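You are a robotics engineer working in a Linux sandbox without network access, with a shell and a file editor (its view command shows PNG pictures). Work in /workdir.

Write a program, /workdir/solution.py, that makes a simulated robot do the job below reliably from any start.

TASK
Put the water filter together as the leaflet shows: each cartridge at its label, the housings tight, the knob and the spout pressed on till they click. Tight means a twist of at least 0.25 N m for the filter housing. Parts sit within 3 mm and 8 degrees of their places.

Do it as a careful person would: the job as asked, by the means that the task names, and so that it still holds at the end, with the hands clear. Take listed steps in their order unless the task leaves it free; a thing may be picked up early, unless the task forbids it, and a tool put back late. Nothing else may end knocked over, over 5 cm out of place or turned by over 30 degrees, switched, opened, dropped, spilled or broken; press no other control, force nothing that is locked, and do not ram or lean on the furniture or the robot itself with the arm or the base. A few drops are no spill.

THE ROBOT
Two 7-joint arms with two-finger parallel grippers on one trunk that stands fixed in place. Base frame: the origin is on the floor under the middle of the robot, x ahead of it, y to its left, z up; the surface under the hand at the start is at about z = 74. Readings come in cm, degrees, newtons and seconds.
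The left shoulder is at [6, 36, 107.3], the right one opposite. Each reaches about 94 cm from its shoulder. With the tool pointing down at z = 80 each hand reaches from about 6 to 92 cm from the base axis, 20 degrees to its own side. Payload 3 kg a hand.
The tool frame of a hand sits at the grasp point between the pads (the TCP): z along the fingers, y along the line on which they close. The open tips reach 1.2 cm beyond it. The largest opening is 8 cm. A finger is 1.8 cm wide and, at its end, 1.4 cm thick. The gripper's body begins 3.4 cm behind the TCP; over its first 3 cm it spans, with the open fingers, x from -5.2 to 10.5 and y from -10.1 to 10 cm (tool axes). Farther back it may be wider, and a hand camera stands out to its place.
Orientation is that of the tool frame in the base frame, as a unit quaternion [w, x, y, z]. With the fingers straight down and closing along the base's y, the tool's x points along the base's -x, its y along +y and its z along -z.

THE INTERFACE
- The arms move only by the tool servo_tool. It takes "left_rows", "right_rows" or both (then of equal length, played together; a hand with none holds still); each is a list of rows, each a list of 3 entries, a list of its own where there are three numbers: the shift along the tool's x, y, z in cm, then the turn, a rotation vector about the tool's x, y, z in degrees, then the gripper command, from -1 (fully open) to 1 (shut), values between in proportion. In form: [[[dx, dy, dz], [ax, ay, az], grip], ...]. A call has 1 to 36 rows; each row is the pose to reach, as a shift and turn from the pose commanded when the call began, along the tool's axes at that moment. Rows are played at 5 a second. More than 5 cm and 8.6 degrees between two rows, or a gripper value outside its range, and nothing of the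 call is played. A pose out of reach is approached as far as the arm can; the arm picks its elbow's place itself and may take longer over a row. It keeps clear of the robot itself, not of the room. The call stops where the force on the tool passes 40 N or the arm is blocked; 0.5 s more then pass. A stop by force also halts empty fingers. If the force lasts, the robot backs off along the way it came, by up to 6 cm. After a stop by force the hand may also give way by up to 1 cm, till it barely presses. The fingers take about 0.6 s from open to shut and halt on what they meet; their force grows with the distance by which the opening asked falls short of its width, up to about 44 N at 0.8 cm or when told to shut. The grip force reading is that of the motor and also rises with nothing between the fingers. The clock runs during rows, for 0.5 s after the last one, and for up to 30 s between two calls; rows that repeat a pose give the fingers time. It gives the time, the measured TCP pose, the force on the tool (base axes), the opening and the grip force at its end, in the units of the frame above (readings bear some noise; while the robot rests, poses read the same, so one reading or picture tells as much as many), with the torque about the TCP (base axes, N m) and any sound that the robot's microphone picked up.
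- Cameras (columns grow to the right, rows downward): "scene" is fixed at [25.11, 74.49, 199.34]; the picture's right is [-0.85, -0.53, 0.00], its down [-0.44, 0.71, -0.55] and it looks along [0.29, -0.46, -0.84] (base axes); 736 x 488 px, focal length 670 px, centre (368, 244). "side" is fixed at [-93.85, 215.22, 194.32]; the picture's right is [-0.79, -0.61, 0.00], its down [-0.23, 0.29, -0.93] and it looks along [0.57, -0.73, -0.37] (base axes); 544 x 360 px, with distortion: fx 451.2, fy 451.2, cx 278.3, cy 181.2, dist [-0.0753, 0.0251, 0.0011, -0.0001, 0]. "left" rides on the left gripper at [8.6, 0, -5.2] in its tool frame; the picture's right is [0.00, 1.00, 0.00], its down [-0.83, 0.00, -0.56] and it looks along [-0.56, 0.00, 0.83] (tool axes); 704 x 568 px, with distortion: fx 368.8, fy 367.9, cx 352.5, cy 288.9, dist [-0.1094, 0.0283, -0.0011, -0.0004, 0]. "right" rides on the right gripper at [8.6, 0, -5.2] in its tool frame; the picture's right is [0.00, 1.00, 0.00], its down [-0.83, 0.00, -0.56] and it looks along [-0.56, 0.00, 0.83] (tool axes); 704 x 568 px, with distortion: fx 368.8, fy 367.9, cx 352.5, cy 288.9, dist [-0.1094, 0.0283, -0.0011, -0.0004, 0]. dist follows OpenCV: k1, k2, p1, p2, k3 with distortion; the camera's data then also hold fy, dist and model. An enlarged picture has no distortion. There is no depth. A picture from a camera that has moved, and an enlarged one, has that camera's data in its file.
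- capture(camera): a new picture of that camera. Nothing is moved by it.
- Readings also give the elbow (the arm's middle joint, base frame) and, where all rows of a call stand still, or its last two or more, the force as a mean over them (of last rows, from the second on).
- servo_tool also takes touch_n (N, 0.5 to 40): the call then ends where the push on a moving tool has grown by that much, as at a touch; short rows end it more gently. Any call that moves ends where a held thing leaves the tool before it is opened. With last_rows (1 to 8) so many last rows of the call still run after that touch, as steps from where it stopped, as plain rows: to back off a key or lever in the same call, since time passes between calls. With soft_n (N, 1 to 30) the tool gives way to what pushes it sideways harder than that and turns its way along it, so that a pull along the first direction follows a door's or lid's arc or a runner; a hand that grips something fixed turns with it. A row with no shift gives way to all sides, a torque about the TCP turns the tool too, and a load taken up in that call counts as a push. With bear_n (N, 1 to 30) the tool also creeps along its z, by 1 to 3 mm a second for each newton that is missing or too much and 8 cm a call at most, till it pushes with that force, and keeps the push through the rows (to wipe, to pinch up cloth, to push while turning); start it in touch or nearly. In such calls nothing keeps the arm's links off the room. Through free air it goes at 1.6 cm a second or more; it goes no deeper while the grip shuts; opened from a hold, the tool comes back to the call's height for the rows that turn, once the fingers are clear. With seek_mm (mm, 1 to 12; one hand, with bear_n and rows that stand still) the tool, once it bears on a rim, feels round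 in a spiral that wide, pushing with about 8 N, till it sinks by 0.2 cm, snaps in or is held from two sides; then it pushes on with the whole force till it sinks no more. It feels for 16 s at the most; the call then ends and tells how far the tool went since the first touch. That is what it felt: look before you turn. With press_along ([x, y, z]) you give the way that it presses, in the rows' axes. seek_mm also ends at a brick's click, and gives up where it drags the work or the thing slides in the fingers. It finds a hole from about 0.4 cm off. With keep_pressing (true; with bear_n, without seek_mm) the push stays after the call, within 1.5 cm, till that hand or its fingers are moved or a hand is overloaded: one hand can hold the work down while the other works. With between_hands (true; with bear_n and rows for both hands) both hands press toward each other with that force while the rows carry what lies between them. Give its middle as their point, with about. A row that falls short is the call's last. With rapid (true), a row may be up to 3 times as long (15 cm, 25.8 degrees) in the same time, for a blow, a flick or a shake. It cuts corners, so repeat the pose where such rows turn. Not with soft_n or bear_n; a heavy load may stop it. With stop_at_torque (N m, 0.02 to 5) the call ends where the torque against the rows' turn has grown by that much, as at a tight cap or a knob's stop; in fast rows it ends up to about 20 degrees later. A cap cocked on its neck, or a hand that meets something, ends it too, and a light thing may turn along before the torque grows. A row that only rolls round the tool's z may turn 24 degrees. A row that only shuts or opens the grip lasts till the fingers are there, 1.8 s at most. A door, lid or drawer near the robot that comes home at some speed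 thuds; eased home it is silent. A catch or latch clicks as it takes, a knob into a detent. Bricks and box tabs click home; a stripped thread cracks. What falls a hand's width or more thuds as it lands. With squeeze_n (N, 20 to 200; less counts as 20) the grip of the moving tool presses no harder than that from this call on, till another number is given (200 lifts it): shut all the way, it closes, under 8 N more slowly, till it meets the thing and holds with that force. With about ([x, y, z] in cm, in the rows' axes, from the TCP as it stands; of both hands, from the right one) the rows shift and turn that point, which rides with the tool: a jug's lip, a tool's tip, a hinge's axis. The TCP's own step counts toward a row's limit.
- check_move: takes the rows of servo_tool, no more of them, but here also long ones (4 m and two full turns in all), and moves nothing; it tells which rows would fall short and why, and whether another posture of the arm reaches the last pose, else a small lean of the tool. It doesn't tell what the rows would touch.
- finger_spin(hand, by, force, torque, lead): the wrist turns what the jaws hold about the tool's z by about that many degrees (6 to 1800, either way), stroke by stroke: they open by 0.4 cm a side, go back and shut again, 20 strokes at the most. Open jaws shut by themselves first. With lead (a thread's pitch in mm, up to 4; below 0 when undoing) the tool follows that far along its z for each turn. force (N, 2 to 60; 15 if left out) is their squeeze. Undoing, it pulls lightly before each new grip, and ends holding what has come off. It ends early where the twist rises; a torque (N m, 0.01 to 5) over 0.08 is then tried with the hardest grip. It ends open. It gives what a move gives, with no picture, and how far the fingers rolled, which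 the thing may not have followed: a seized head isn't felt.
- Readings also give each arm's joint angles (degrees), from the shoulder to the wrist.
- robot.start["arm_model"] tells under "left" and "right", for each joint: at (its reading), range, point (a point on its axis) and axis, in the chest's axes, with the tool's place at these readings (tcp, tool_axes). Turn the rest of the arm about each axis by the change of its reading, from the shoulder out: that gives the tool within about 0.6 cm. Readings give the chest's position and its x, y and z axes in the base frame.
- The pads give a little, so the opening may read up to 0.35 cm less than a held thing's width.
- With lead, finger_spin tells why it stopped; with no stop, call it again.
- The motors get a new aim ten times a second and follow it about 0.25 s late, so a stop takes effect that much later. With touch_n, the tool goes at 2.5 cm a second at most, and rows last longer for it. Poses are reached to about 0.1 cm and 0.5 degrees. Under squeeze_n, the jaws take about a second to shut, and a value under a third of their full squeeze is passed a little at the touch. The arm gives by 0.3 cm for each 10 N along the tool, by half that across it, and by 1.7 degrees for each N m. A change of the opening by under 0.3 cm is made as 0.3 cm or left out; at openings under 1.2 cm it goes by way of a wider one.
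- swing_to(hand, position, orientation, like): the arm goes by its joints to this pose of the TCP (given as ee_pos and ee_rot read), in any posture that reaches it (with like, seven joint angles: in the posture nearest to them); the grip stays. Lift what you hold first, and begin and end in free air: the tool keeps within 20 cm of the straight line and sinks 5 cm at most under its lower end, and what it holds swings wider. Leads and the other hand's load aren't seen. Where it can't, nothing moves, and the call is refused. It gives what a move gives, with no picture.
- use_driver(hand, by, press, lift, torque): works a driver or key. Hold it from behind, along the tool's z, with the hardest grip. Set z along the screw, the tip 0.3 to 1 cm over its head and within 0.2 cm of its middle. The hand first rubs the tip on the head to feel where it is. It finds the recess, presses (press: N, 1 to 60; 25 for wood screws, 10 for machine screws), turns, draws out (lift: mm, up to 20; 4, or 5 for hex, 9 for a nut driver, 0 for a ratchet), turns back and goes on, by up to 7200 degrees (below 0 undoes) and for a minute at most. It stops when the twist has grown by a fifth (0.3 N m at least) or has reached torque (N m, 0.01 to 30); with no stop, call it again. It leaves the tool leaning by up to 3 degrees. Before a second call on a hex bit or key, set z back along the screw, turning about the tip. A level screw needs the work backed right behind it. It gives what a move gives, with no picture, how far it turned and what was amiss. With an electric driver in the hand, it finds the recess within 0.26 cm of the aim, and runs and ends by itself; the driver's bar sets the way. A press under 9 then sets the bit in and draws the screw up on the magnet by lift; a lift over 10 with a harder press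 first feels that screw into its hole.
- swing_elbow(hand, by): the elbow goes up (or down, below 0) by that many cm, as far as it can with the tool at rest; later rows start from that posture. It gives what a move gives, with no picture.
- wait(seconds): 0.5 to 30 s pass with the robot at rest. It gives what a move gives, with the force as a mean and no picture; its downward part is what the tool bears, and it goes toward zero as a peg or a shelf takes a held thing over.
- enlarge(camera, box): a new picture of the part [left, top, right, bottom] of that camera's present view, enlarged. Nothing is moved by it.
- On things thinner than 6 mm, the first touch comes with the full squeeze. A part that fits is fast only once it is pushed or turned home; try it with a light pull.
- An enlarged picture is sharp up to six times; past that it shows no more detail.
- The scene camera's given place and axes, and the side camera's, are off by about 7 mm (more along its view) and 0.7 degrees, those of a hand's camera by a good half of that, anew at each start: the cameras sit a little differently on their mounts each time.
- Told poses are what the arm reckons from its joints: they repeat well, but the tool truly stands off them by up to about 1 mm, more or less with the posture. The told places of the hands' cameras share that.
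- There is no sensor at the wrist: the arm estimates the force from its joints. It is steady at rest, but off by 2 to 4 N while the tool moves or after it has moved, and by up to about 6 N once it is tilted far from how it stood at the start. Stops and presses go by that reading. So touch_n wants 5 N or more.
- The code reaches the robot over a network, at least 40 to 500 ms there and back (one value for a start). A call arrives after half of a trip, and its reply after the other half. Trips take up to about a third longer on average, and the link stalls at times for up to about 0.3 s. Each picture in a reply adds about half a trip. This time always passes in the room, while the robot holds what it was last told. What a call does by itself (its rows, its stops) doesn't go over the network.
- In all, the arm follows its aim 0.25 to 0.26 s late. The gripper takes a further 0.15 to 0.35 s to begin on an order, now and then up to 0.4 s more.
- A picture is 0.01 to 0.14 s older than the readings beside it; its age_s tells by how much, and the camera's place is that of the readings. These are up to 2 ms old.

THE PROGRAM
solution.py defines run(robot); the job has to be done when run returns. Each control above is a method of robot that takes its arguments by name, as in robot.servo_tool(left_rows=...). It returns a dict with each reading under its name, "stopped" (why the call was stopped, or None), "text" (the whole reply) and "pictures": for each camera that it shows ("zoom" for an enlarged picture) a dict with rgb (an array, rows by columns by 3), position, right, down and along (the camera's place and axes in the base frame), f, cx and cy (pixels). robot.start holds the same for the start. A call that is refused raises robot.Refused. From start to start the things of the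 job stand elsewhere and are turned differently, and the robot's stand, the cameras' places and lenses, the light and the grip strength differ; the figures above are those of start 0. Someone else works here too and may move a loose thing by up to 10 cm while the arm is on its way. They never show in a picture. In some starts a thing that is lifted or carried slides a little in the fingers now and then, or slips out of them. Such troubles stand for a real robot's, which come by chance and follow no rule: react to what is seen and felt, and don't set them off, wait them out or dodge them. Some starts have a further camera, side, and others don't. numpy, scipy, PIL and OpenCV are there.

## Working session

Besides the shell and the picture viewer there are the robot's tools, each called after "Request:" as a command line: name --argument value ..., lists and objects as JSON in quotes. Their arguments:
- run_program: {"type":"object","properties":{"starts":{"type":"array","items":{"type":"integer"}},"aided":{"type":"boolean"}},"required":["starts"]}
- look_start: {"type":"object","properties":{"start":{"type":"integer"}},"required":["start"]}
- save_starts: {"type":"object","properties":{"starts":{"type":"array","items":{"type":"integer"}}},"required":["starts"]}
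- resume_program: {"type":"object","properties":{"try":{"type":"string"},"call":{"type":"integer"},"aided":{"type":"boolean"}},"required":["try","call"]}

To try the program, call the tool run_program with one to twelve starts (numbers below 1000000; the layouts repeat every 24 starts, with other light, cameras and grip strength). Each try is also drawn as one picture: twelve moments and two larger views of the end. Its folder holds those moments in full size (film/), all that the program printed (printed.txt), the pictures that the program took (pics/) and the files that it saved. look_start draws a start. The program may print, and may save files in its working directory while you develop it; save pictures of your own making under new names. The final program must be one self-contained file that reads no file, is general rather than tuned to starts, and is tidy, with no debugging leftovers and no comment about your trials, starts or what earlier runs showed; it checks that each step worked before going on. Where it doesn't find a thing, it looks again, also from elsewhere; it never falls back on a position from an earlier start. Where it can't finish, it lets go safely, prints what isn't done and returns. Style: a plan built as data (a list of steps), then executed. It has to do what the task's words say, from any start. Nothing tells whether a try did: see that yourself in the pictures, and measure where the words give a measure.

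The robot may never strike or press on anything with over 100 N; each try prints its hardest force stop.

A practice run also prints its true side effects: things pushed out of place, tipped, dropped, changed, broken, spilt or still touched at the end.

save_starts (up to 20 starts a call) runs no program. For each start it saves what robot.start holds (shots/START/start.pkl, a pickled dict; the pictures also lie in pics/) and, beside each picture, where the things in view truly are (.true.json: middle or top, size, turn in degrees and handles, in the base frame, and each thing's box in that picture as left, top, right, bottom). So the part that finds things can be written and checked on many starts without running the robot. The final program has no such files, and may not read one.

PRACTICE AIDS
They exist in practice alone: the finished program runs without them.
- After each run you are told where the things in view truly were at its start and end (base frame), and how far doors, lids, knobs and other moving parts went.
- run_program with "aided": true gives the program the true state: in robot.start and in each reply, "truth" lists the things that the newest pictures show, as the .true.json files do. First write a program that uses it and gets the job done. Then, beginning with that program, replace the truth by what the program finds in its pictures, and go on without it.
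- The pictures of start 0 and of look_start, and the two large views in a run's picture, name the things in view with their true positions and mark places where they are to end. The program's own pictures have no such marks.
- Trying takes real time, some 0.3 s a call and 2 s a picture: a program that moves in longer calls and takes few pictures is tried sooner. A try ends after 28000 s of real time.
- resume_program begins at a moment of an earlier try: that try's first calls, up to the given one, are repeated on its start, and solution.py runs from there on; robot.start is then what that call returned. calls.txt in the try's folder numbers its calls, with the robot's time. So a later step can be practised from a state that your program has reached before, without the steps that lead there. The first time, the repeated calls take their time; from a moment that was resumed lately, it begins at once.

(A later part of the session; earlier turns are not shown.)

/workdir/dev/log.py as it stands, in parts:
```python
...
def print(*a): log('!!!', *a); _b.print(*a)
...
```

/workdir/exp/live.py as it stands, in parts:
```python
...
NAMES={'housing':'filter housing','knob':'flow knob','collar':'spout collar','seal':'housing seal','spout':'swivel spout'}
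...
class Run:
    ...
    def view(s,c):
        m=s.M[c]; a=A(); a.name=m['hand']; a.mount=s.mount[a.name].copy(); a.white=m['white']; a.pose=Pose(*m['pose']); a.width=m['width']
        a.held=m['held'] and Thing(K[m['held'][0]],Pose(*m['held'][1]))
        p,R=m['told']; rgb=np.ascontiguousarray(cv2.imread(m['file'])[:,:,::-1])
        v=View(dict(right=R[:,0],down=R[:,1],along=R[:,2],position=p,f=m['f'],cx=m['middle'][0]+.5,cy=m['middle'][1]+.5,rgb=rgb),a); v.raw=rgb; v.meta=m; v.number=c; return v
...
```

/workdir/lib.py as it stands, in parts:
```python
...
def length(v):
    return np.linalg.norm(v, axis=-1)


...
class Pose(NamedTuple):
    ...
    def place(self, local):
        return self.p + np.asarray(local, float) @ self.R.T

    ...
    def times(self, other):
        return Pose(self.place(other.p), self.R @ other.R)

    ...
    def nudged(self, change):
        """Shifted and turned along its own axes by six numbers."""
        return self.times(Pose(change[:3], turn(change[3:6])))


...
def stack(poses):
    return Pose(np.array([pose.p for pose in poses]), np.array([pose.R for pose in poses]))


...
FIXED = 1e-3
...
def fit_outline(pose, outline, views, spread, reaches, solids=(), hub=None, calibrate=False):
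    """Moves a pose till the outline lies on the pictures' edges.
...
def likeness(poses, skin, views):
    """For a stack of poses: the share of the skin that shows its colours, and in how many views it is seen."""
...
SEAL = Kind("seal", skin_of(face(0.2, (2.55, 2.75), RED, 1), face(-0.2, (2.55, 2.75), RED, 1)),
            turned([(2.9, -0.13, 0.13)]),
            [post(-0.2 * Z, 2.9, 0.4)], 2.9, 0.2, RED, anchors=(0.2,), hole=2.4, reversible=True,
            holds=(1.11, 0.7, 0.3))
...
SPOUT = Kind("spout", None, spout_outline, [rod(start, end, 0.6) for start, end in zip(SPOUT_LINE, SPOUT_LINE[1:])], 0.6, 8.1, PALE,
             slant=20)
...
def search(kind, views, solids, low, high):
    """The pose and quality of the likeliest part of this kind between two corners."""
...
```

View /workdir/v/a.png

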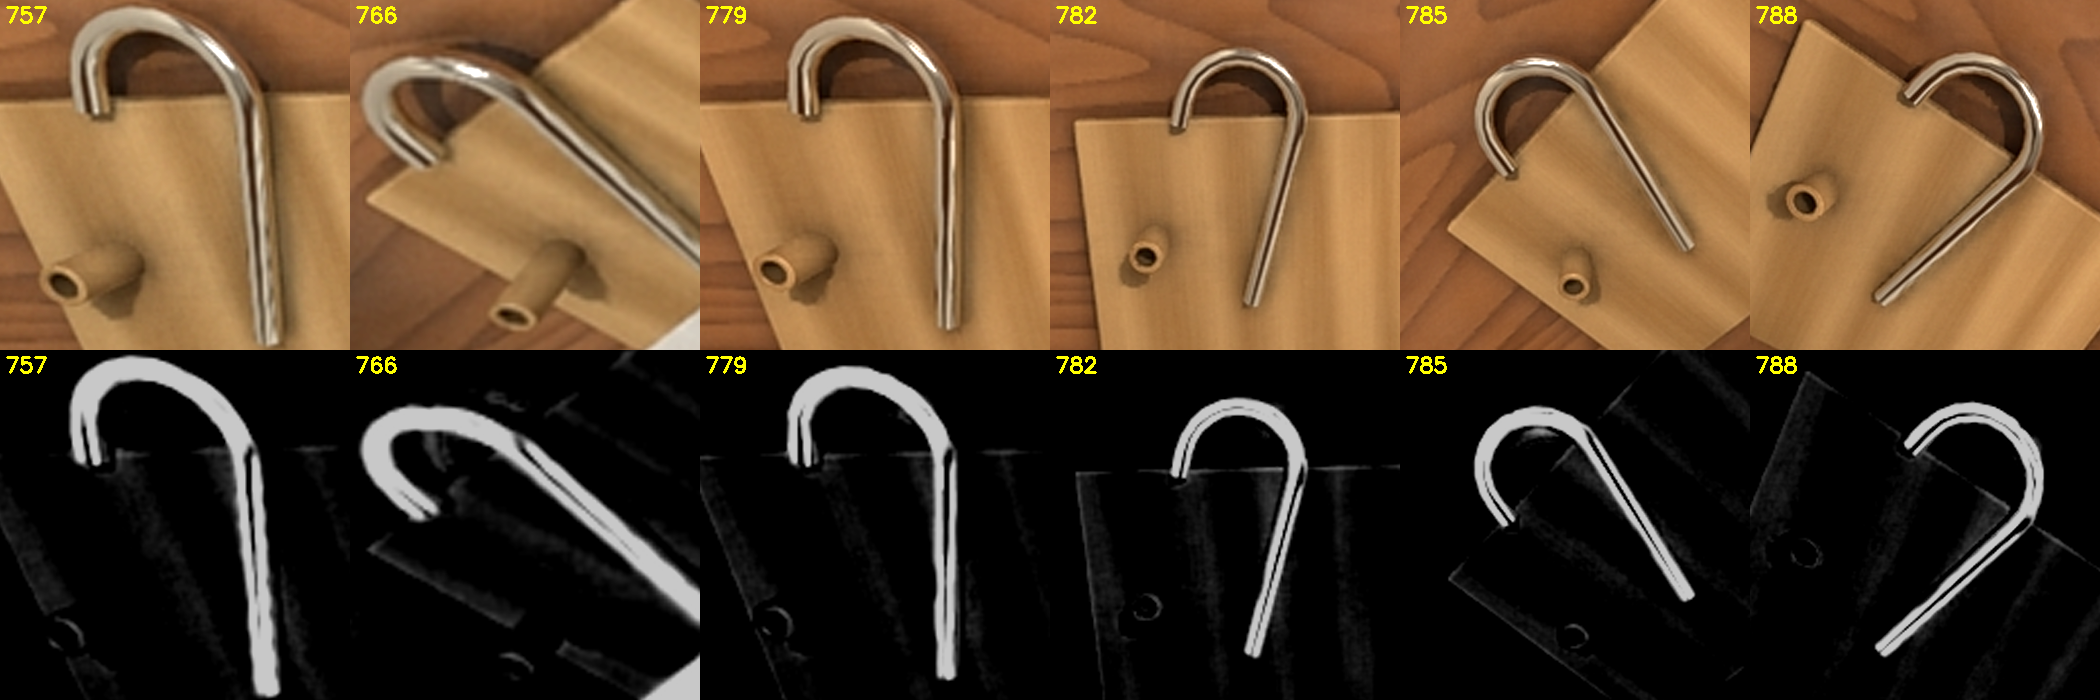

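```bash
cd /workdir/exp; export OMP_NUM_THREADS=1 OPENBLAS_NUM_THREADS=1; cat > t25.py <<'EOF'
from live import *
import time,re
def cases():
    for s in range(24,36):
        R=Run(f'028_start{s}')
        for l in open(R.d+'/log.txt'):
            m=re.search(r'fit see_held (.*) \[(\d+)\] share',l)
            if m: yield s,R,int(m[2]),m[1]
def truth(v,kind,p):
    T=v.meta['truth'][NAMES.get(kind.name,kind.name)]; t=min(T,key=lambda t:length(np.array(t['centre'])-p)); return np.array(t['centre']),t['tilt']
def fits(arm,view):
    kind,start=arm.held.shape,arm.pose.times(arm.held.pose)
    spread = {SEAL: (0.15, 0.03, 0.2, 3, 4, FIXED), SPOUT: (0.1, 0.03, 0.05, 1, 2, FIXED)}.get(kind, (0.4, 0.03, 0.4, FIXED, 5, FIXED))
    out=[]
    for x,z,a in [(0,0,0)]+[k for k in product((-1,0,1),(0,.8,1.6,2.4),(-8,0,8)) if any(k)]:
        hub=arm.pose.nudged(np.array([x,0,z,0,a,0.]))
        pose,share=fit_outline(hub.times(arm.held.pose),kind.outline,[view],spread,(0.6, 0.45, 0.3, 0.2, 0.12, 0.1),hub=hub)
        like=likeness(stack([pose]),kind.skin,[view])[0][0] if kind.skin else 0
        out.append((pose,share,like,(x,z,a)))
    return out
if __name__=='__main__':
  for s,R,c,name in cases():
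    if s%2!=int(sys.argv[1]): continue
    v=R.view(c); arm=v.arm; kind=arm.held.shape; t0=time.time(); F=fits(arm,v); off=(0,-3.6,0) if kind is SPOUT else (0,0,0)
    tp,tt=truth(v,kind,F[0][0].place(off)); best=max(F,key=lambda f:f[1]); bl=max(F,key=lambda f:f[1]+f[2])
    f=lambda b:'sh %.2f lk %.2f err %s'%(b[1],b[2],((tp-b[0].place(off))@arm.pose.R).round(1))
    print(s,c,'%-9s'%name[:8],'nom',f(F[0]),'| best',f(best),'| both',f(bl) if bl is not best else '', flush=True)
EOF
(python3 t25.py 0 > o1.txt &  python3 t25.py 1 > o2.txt; wait); cat o1.txt o2.txt | sort -k3,3 -s | cut -c1-170 | awk '{n[$3]++; if (n[$3]<=9 || $6<0.52) print}'
```

```text
24 301 carbon c  nom sh 0.87 lk 0.40 err [ 0.   0.  -0.1] | best sh 0.87 lk 0.40 err [ 0.   0.  -0.1] | both 
26 479 carbon c  nom sh 0.87 lk 0.70 err [-0.  -0.1 -0. ] | best sh 0.88 lk 0.72 err [-0.  -0.1 -0. ] | both 
26 509 carbon c  nom sh 0.79 lk 0.38 err [ 0.   0.1 -0. ] | best sh 0.79 lk 0.38 err [ 0.   0.1 -0. ] | both 
28 424 carbon c  nom sh 0.68 lk 0.76 err [ 0.1 -0.  -0. ] | best sh 0.73 lk 0.76 err [ 0.1 -0.  -0. ] | both sh 0.70 lk 0.79 err [-0.  -0.  -0.6]
28 449 carbon c  nom sh 0.77 lk 0.45 err [ 0.1 -0.  -0.1] | best sh 0.77 lk 0.45 err [ 0.1 -0.  -0.1] | both sh 0.77 lk 0.45 err [ 0.1 -0.  -0.1]
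30 303 carbon c  nom sh 0.73 lk 0.47 err [ 0.1 -0.   0. ] | best sh 0.75 lk 0.48 err [ 0.1 -0.   0. ] | both 
32 303 carbon c  nom sh 0.73 lk 0.50 err [-0.   0.1 -0. ] | best sh 0.73 lk 0.50 err [-0.   0.1 -0. ] | both 
34 302 carbon c  nom sh 0.82 lk 0.44 err [-0. -0.  0.] | best sh 0.82 lk 0.44 err [-0. -0.  0.] | both 
25 441 carbon c  nom sh 0.79 lk 0.61 err [-0.1  0.   0. ] | best sh 0.79 lk 0.61 err [-0.1  0.   0. ] | both sh 0.79 lk 0.64 err [-0.1  0.   0. ]
24 744 collar    nom sh 0.73 lk 0.64 err [0.1 0.  0. ] | best sh 0.73 lk 0.64 err [0.1 0.  0. ] | both sh 0.73 lk 0.65 err [0.1 0.  0. ]
26 741 collar    nom sh 0.62 lk 0.56 err [ 0.   0.1 -0. ] | best sh 0.62 lk 0.56 err [ 0.   0.1 -0. ] | both 
28 718 collar    nom sh 0.53 lk 0.52 err [-0.1 -0.  -0.2] | best sh 0.63 lk 0.50 err [ 0.5 -0.  -0.5] | both 
30 635 collar    nom sh 0.63 lk 0.57 err [ 0.1  0.  -0.1] | best sh 0.63 lk 0.57 err [ 0.1  0.  -0.1] | both 
32 836 collar    nom sh 0.61 lk 0.51 err [-0.   0.1 -0. ] | best sh 0.61 lk 0.51 err [-0.   0.1 -0. ] | both 
34 658 collar    nom sh 0.61 lk 0.57 err [-0.1 -0.   0. ] | best sh 0.62 lk 0.55 err [-0.1 -0.  -0. ] | both sh 0.61 lk 0.57 err [-0.1 -0.   0. ]
25 1009 collar    nom sh 0.61 lk 0.56 err [-0.1  0.   0. ] | best sh 0.63 lk 0.56 err [-0.  0.  0.] | both 
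31 727 collar    nom sh 0.59 lk 0.57 err [ 0.1  0.1 -0.1] | best sh 0.59 lk 0.57 err [ 0.1  0.1 -0.1] | both 
33 776 collar    nom sh 0.57 lk 0.57 err [-0.  -0.  -0.1] | best sh 0.61 lk 0.59 err [ 0.8 -0.  -0.2] | both 
24 519 housing   nom sh 0.58 lk 0.57 err [0.1 0.  0.1] | best sh 0.58 lk 0.57 err [0.1 0.  0.1] | both 
24 557 housing   nom sh 0.63 lk 0.74 err [-0.1 -0.   0. ] | best sh 0.69 lk 0.75 err [-0.1 -0.  -0.2] | both 
24 583 housing   nom sh 0.61 lk 0.67 err [ 0.   0.1 -0.1] | best sh 0.63 lk 0.67 err [ 0.1  0.1 -0.1] | both sh 0.52 lk 0.79 err [ 0.2  0.1 -0.6]
24 639 housing   nom sh 0.64 lk 0.82 err [-0.1 -0.   0.1] | best sh 0.74 lk 0.82 err [-0.1 -0.  -0.1] | both 
24 670 housing   nom sh 0.69 lk 0.67 err [ 0.1  0.1 -0.1] | best sh 0.69 lk 0.67 err [ 0.1  0.1 -0.1] | both 
26 542 housing   nom sh 0.67 lk 0.68 err [-0.1  0.1  0.1] | best sh 0.68 lk 0.68 err [-0.1  0.1  0.1] | both 
26 577 housing   nom sh 0.67 lk 0.65 err [ 0.   0.1 -0. ] | best sh 0.67 lk 0.65 err [ 0.   0.1 -0. ] | both sh 0.67 lk 0.65 err [ 0.   0.1 -0. ]
26 614 housing   nom sh 0.63 lk 0.62 err [ 0.3 -0.  -0.4] | best sh 0.64 lk 0.62 err [ 0.3 -0.  -0.4] | both 
26 646 housing   nom sh 0.52 lk 0.76 err [ 0. -0. -0.] | best sh 0.52 lk 0.76 err [ 0. -0. -0.] | both 
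28 618 housing   nom sh 0.39 lk 0.66 err [0. 0. 0.] | best sh 0.42 lk 0.73 err [ 0.7  0.1 -0.3] | both 
30 532 housing   nom sh 0.50 lk 0.64 err [ 0.  -0.  -0.1] | best sh 0.50 lk 0.64 err [ 0.1 -0.  -0.1] | both sh 0.50 lk 0.64 err [ 0.  -0.  -0.1]
34 497 housing   nom sh 0.46 lk 0.80 err [0.  0.  0.1] | best sh 0.47 lk 0.80 err [0.  0.  0.1] | both 
25 841 housing   nom sh 0.16 lk 0.27 err [-1.8  0.   2.2] | best sh 0.57 lk 0.82 err [-0.  0. -0.] | both sh 0.57 lk 0.82 err [-0.  0. -0.]
25 909 housing   nom sh 0.50 lk 0.81 err [ 0. -0. -0.] | best sh 0.50 lk 0.81 err [ 0. -0. -0.] | both sh 0.50 lk 0.81 err [ 0. -0. -0.]
25 937 housing   nom sh 0.48 lk 0.74 err [0. 0. 0.] | best sh 0.49 lk 0.74 err [0. 0. 0.] | both sh 0.49 lk 0.74 err [ 0.1  0.  -0. ]
33 517 housing   nom sh 0.12 lk 0.64 err [ 0.2 -0.   1. ] | best sh 0.64 lk 0.83 err [-0.2 -0.  -0.4] | both 
33 588 housing   nom sh 0.49 lk 0.75 err [-0.1 -0.   0. ] | best sh 0.72 lk 0.82 err [-0.1 -0.  -0.5] | both 
33 683 housing   nom sh 0.32 lk 0.78 err [-0.1 -0.   0. ] | best sh 0.32 lk 0.82 err [ 0.8 -0.  -0.3] | both 
24 711 knob      nom sh 0.74 lk 0.69 err [-0.1  0.1  0.1] | best sh 0.74 lk 0.69 err [-0.1  0.1  0.1] | both 
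26 711 knob      nom sh 0.72 lk 0.84 err [-0.1  0.1 -0. ] | best sh 0.73 lk 0.85 err [ 0.   0.1 -0.1] | both sh 0.73 lk 0.85 err [-0.   0.1 -0.1]
28 686 knob      nom sh 0.73 lk 0.79 err [-0.  0.  0.] | best sh 0.74 lk 0.78 err [ 0.1  0.  -0. ] | both sh 0.73 lk 0.85 err [-0.1 -0.   0.1]
30 598 knob      nom sh 0.72 lk 0.77 err [-0.1  0.   0.1] | best sh 0.72 lk 0.77 err [-0.1  0.   0.1] | both sh 0.72 lk 0.83 err [-0.2  0.   0.1]
32 797 knob      nom sh 0.73 lk 0.77 err [-0.1  0.   0. ] | best sh 0.73 lk 0.77 err [-0.1  0.   0. ] | both sh 0.72 lk 0.84 err [-0.1  0.   0. ]
34 563 knob      nom sh 0.74 lk 0.81 err [-0.1 -0.1  0. ] | best sh 0.74 lk 0.81 err [-0.1 -0.1  0. ] | both sh 0.74 lk 0.84 err [-0.  -0.1 -0. ]
25 974 knob      nom sh 0.74 lk 0.75 err [-0.2  0.1  0.1] | best sh 0.74 lk 0.75 err [-0.2  0.1  0.1] | both sh 0.74 lk 0.79 err [-0.2  0.1  0. ]
31 685 knob      nom sh 0.72 lk 0.80 err [-0.1 -0.   0. ] | best sh 0.73 lk 0.77 err [ 0. -0.  0.] | both sh 0.72 lk 0.84 err [-0.1 -0.   0. ]
33 744 knob      nom sh 0.73 lk 0.80 err [0.  0.  0.1] | best sh 0.73 lk 0.80 err [0.  0.  0.1] | both sh 0.72 lk 0.84 err [-0.3  0.   0.2]
24 460 mineral   nom sh 0.88 lk 0.82 err [-0.   0.  -0.1] | best sh 0.89 lk 0.83 err [-0.   0.  -0.1] | both 
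24 485 mineral   nom sh 0.84 lk 0.41 err [ 0.   0.  -0.1] | best sh 0.85 lk 0.42 err [ 0.   0.  -0.1] | both 
26 365 mineral   nom sh 0.77 lk 0.81 err [ 0.1 -0.  -0. ] | best sh 0.77 lk 0.81 err [ 0.1 -0.  -0. ] | both sh 0.77 lk 0.82 err [ 0. -0. -0.]
28 391 mineral   nom sh 0.86 lk 0.38 err [ 0.1  0.  -0.1] | best sh 0.86 lk 0.38 err [ 0.1  0.  -0.1] | both sh 0.86 lk 0.38 err [ 0.1  0.  -0.1]
30 339 mineral   nom sh 0.77 lk 0.76 err [-0.1  0.  -0.3] | best sh 0.77 lk 0.76 err [-0.1  0.  -0.3] | both 
30 364 mineral   nom sh 0.81 lk 0.35 err [ 0.1 -0.   0. ] | best sh 0.82 lk 0.35 err [ 0.1 -0.  -0. ] | both sh 0.82 lk 0.36 err [ 0.1 -0.   0. ]
32 338 mineral   nom sh 0.74 lk 0.41 err [-0.1  0.1  0. ] | best sh 0.74 lk 0.41 err [-0.1  0.1  0. ] | both sh 0.74 lk 0.41 err [-0.1  0.1  0. ]
34 337 mineral   nom sh 0.81 lk 0.75 err [-0.1 -0.   0.1] | best sh 0.83 lk 0.75 err [-0.1 -0.   0.1] | both sh 0.79 lk 0.80 err [-0.2 -0.  -0.6]
34 367 mineral   nom sh 0.81 lk 0.37 err [ 0.1 -0.1  0. ] | best sh 0.81 lk 0.38 err [ 0.1 -0.1  0. ] | both 
25 476 mineral   nom sh 0.51 lk 0.76 err [ 0.2 -0.   1.1] | best sh 0.86 lk 0.83 err [ 0.1 -0.   0. ] | both 
24 118 seal      nom sh 0.72 lk 0.76 err [ 0.1  0.  -0.1] | best sh 0.72 lk 0.76 err [ 0.1  0.  -0.1] | both 
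24 176 seal      nom sh 0.73 lk 0.77 err [ 0.   0.1 -0.1] | best sh 0.73 lk 0.77 err [ 0.   0.1 -0.1] | both sh 0.73 lk 0.77 err [ 0.   0.1 -0.1]
24 233 seal      nom sh 0.73 lk 0.79 err [-0.1  0.1 -0. ] | best sh 0.73 lk 0.79 err [-0.1  0.1 -0. ] | both sh 0.73 lk 0.79 err [-0.   0.1 -0. ]
26 112 seal      nom sh 0.73 lk 0.76 err [-0.1  0.1  0. ] | best sh 0.73 lk 0.76 err [-0.1  0.1  0. ] | both sh 0.73 lk 0.76 err [-0.1  0.1  0. ]
26 232 seal      nom sh 0.73 lk 0.71 err [ 0.   0.  -0.1] | best sh 0.73 lk 0.71 err [ 0.   0.  -0.1] | both sh 0.73 lk 0.71 err [ 0.   0.  -0.1]
26 296 seal      nom sh 0.73 lk 0.71 err [-0.   0.  -0.1] | best sh 0.73 lk 0.71 err [-0.   0.  -0.1] | both 
28 196 seal      nom sh 0.73 lk 0.73 err [ 0.  -0.  -0.1] | best sh 0.73 lk 0.73 err [ 0.  -0.  -0.1] | both sh 0.73 lk 0.78 err [ 0.  -0.  -0.1]
28 254 seal      nom sh 0.73 lk 0.78 err [-0.  -0.  -0.1] | best sh 0.73 lk 0.78 err [-0.  -0.  -0.1] | both 
28 321 seal      nom sh 0.72 lk 0.82 err [ 0.1  0.  -0.1] | best sh 0.72 lk 0.82 err [ 0.1  0.  -0.1] | both 
24 271 sediment  nom sh 0.86 lk 0.40 err [-0.   0.  -0.1] | best sh 0.86 lk 0.40 err [-0.   0.  -0.1] | both 
26 332 sediment  nom sh 0.81 lk 0.49 err [ 0.1  0.  -0. ] | best sh 0.81 lk 0.49 err [ 0.1  0.  -0. ] | both sh 0.81 lk 0.49 err [ 0.1  0.  -0. ]
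28 356 sediment  nom sh 0.83 lk 0.49 err [ 0.1  0.  -0.1] | best sh 0.83 lk 0.49 err [ 0.1  0.  -0.1] | both sh 0.83 lk 0.49 err [ 0.1  0.  -0.1]
30 273 sediment  nom sh 0.76 lk 0.47 err [ 0.1  0.  -0.1] | best sh 0.78 lk 0.47 err [ 0.1  0.  -0.1] | both 
32 271 sediment  nom sh 0.73 lk 0.47 err [0. 0. 0.] | best sh 0.73 lk 0.47 err [0. 0. 0.] | both 
34 267 sediment  nom sh 0.74 lk 0.63 err [0. 0. 0.] | best sh 0.74 lk 0.63 err [0. 0. 0.] | both sh 0.74 lk 0.64 err [-0.  0.  0.]
25 410 sediment  nom sh 0.81 lk 0.82 err [ 0. -0.  0.] | best sh 0.81 lk 0.81 err [ 0.1 -0.   0. ] | both sh 0.81 lk 0.82 err [ 0. -0.  0.]
27 267 sediment  nom sh 0.79 lk 0.57 err [ 0.1 -0.1 -0.1] | best sh 0.79 lk 0.57 err [ 0.1 -0.1 -0.1] | both sh 0.79 lk 0.57 err [ 0.1 -0.1 -0.1]
29 324 sediment  nom sh 0.82 lk 0.64 err [ 0.1  0.  -0. ] | best sh 0.82 lk 0.64 err [ 0.1  0.  -0. ] | both sh 0.82 lk 0.64 err [ 0.1  0.  -0. ]
24 777 spout     nom sh 0.39 lk 0.00 err [ 0.  -0.2 -0. ] | best sh 0.57 lk 0.00 err [ 1.7 -0.3  0.4] | both 
26 776 spout     nom sh 0.47 lk 0.00 err [ 0.2 -0.   0. ] | best sh 0.63 lk 0.00 err [ 0.8 -0.1 -1.3] | both 
30 668 spout     nom sh 0.59 lk 0.00 err [ 0.  -0.1  0.1] | best sh 0.66 lk 0.00 err [ 0.8 -0.2 -0.2] | both 
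34 688 spout     nom sh 0.45 lk 0.00 err [ 0.  -0.1  0. ] | best sh 0.67 lk 0.00 err [ 1.7 -0.2 -0.5] | both 
25 1417 spout     nom sh 0.37 lk 0.00 err [ 0.1  0.7 -0.1] | best sh 0.60 lk 0.00 err [1.2 0.5 0.6] | both 
31 763 spout     nom sh 0.61 lk 0.00 err [ 0.2 -0.1 -0. ] | best sh 0.68 lk 0.00 err [ 0.4 -0.1 -1.1] | both 
33 813 spout     nom sh 0.62 lk 0.00 err [ 0.1  0.1 -0. ] | best sh 0.72 lk 0.00 err [ 1.7  0.  -0.6] | both 
35 795 spout     nom sh 0.48 lk 0.00 err [-0.1 -0.1 -0. ] | best sh 0.60 lk 0.00 err [ 0.8 -0.2  0.5] | both 
```

```bash
cd /workdir; ls; wc -l src/*
```

```text
build.sh
dev
exp
lib.py
log.txt
m.py
pics
runs
shots
solution.py
src
src_028
start0
v
   19 src/00_head.py
  130 src/10_geometry.py
  348 src/20_arm.py
  292 src/30_vision.py
   73 src/40_shapes.py
  204 src/50_parts.py
  145 src/60_scene.py
  228 src/70_planning.py
  143 src/80_fitting.py
  282 src/90_job.py
 1864 total
```

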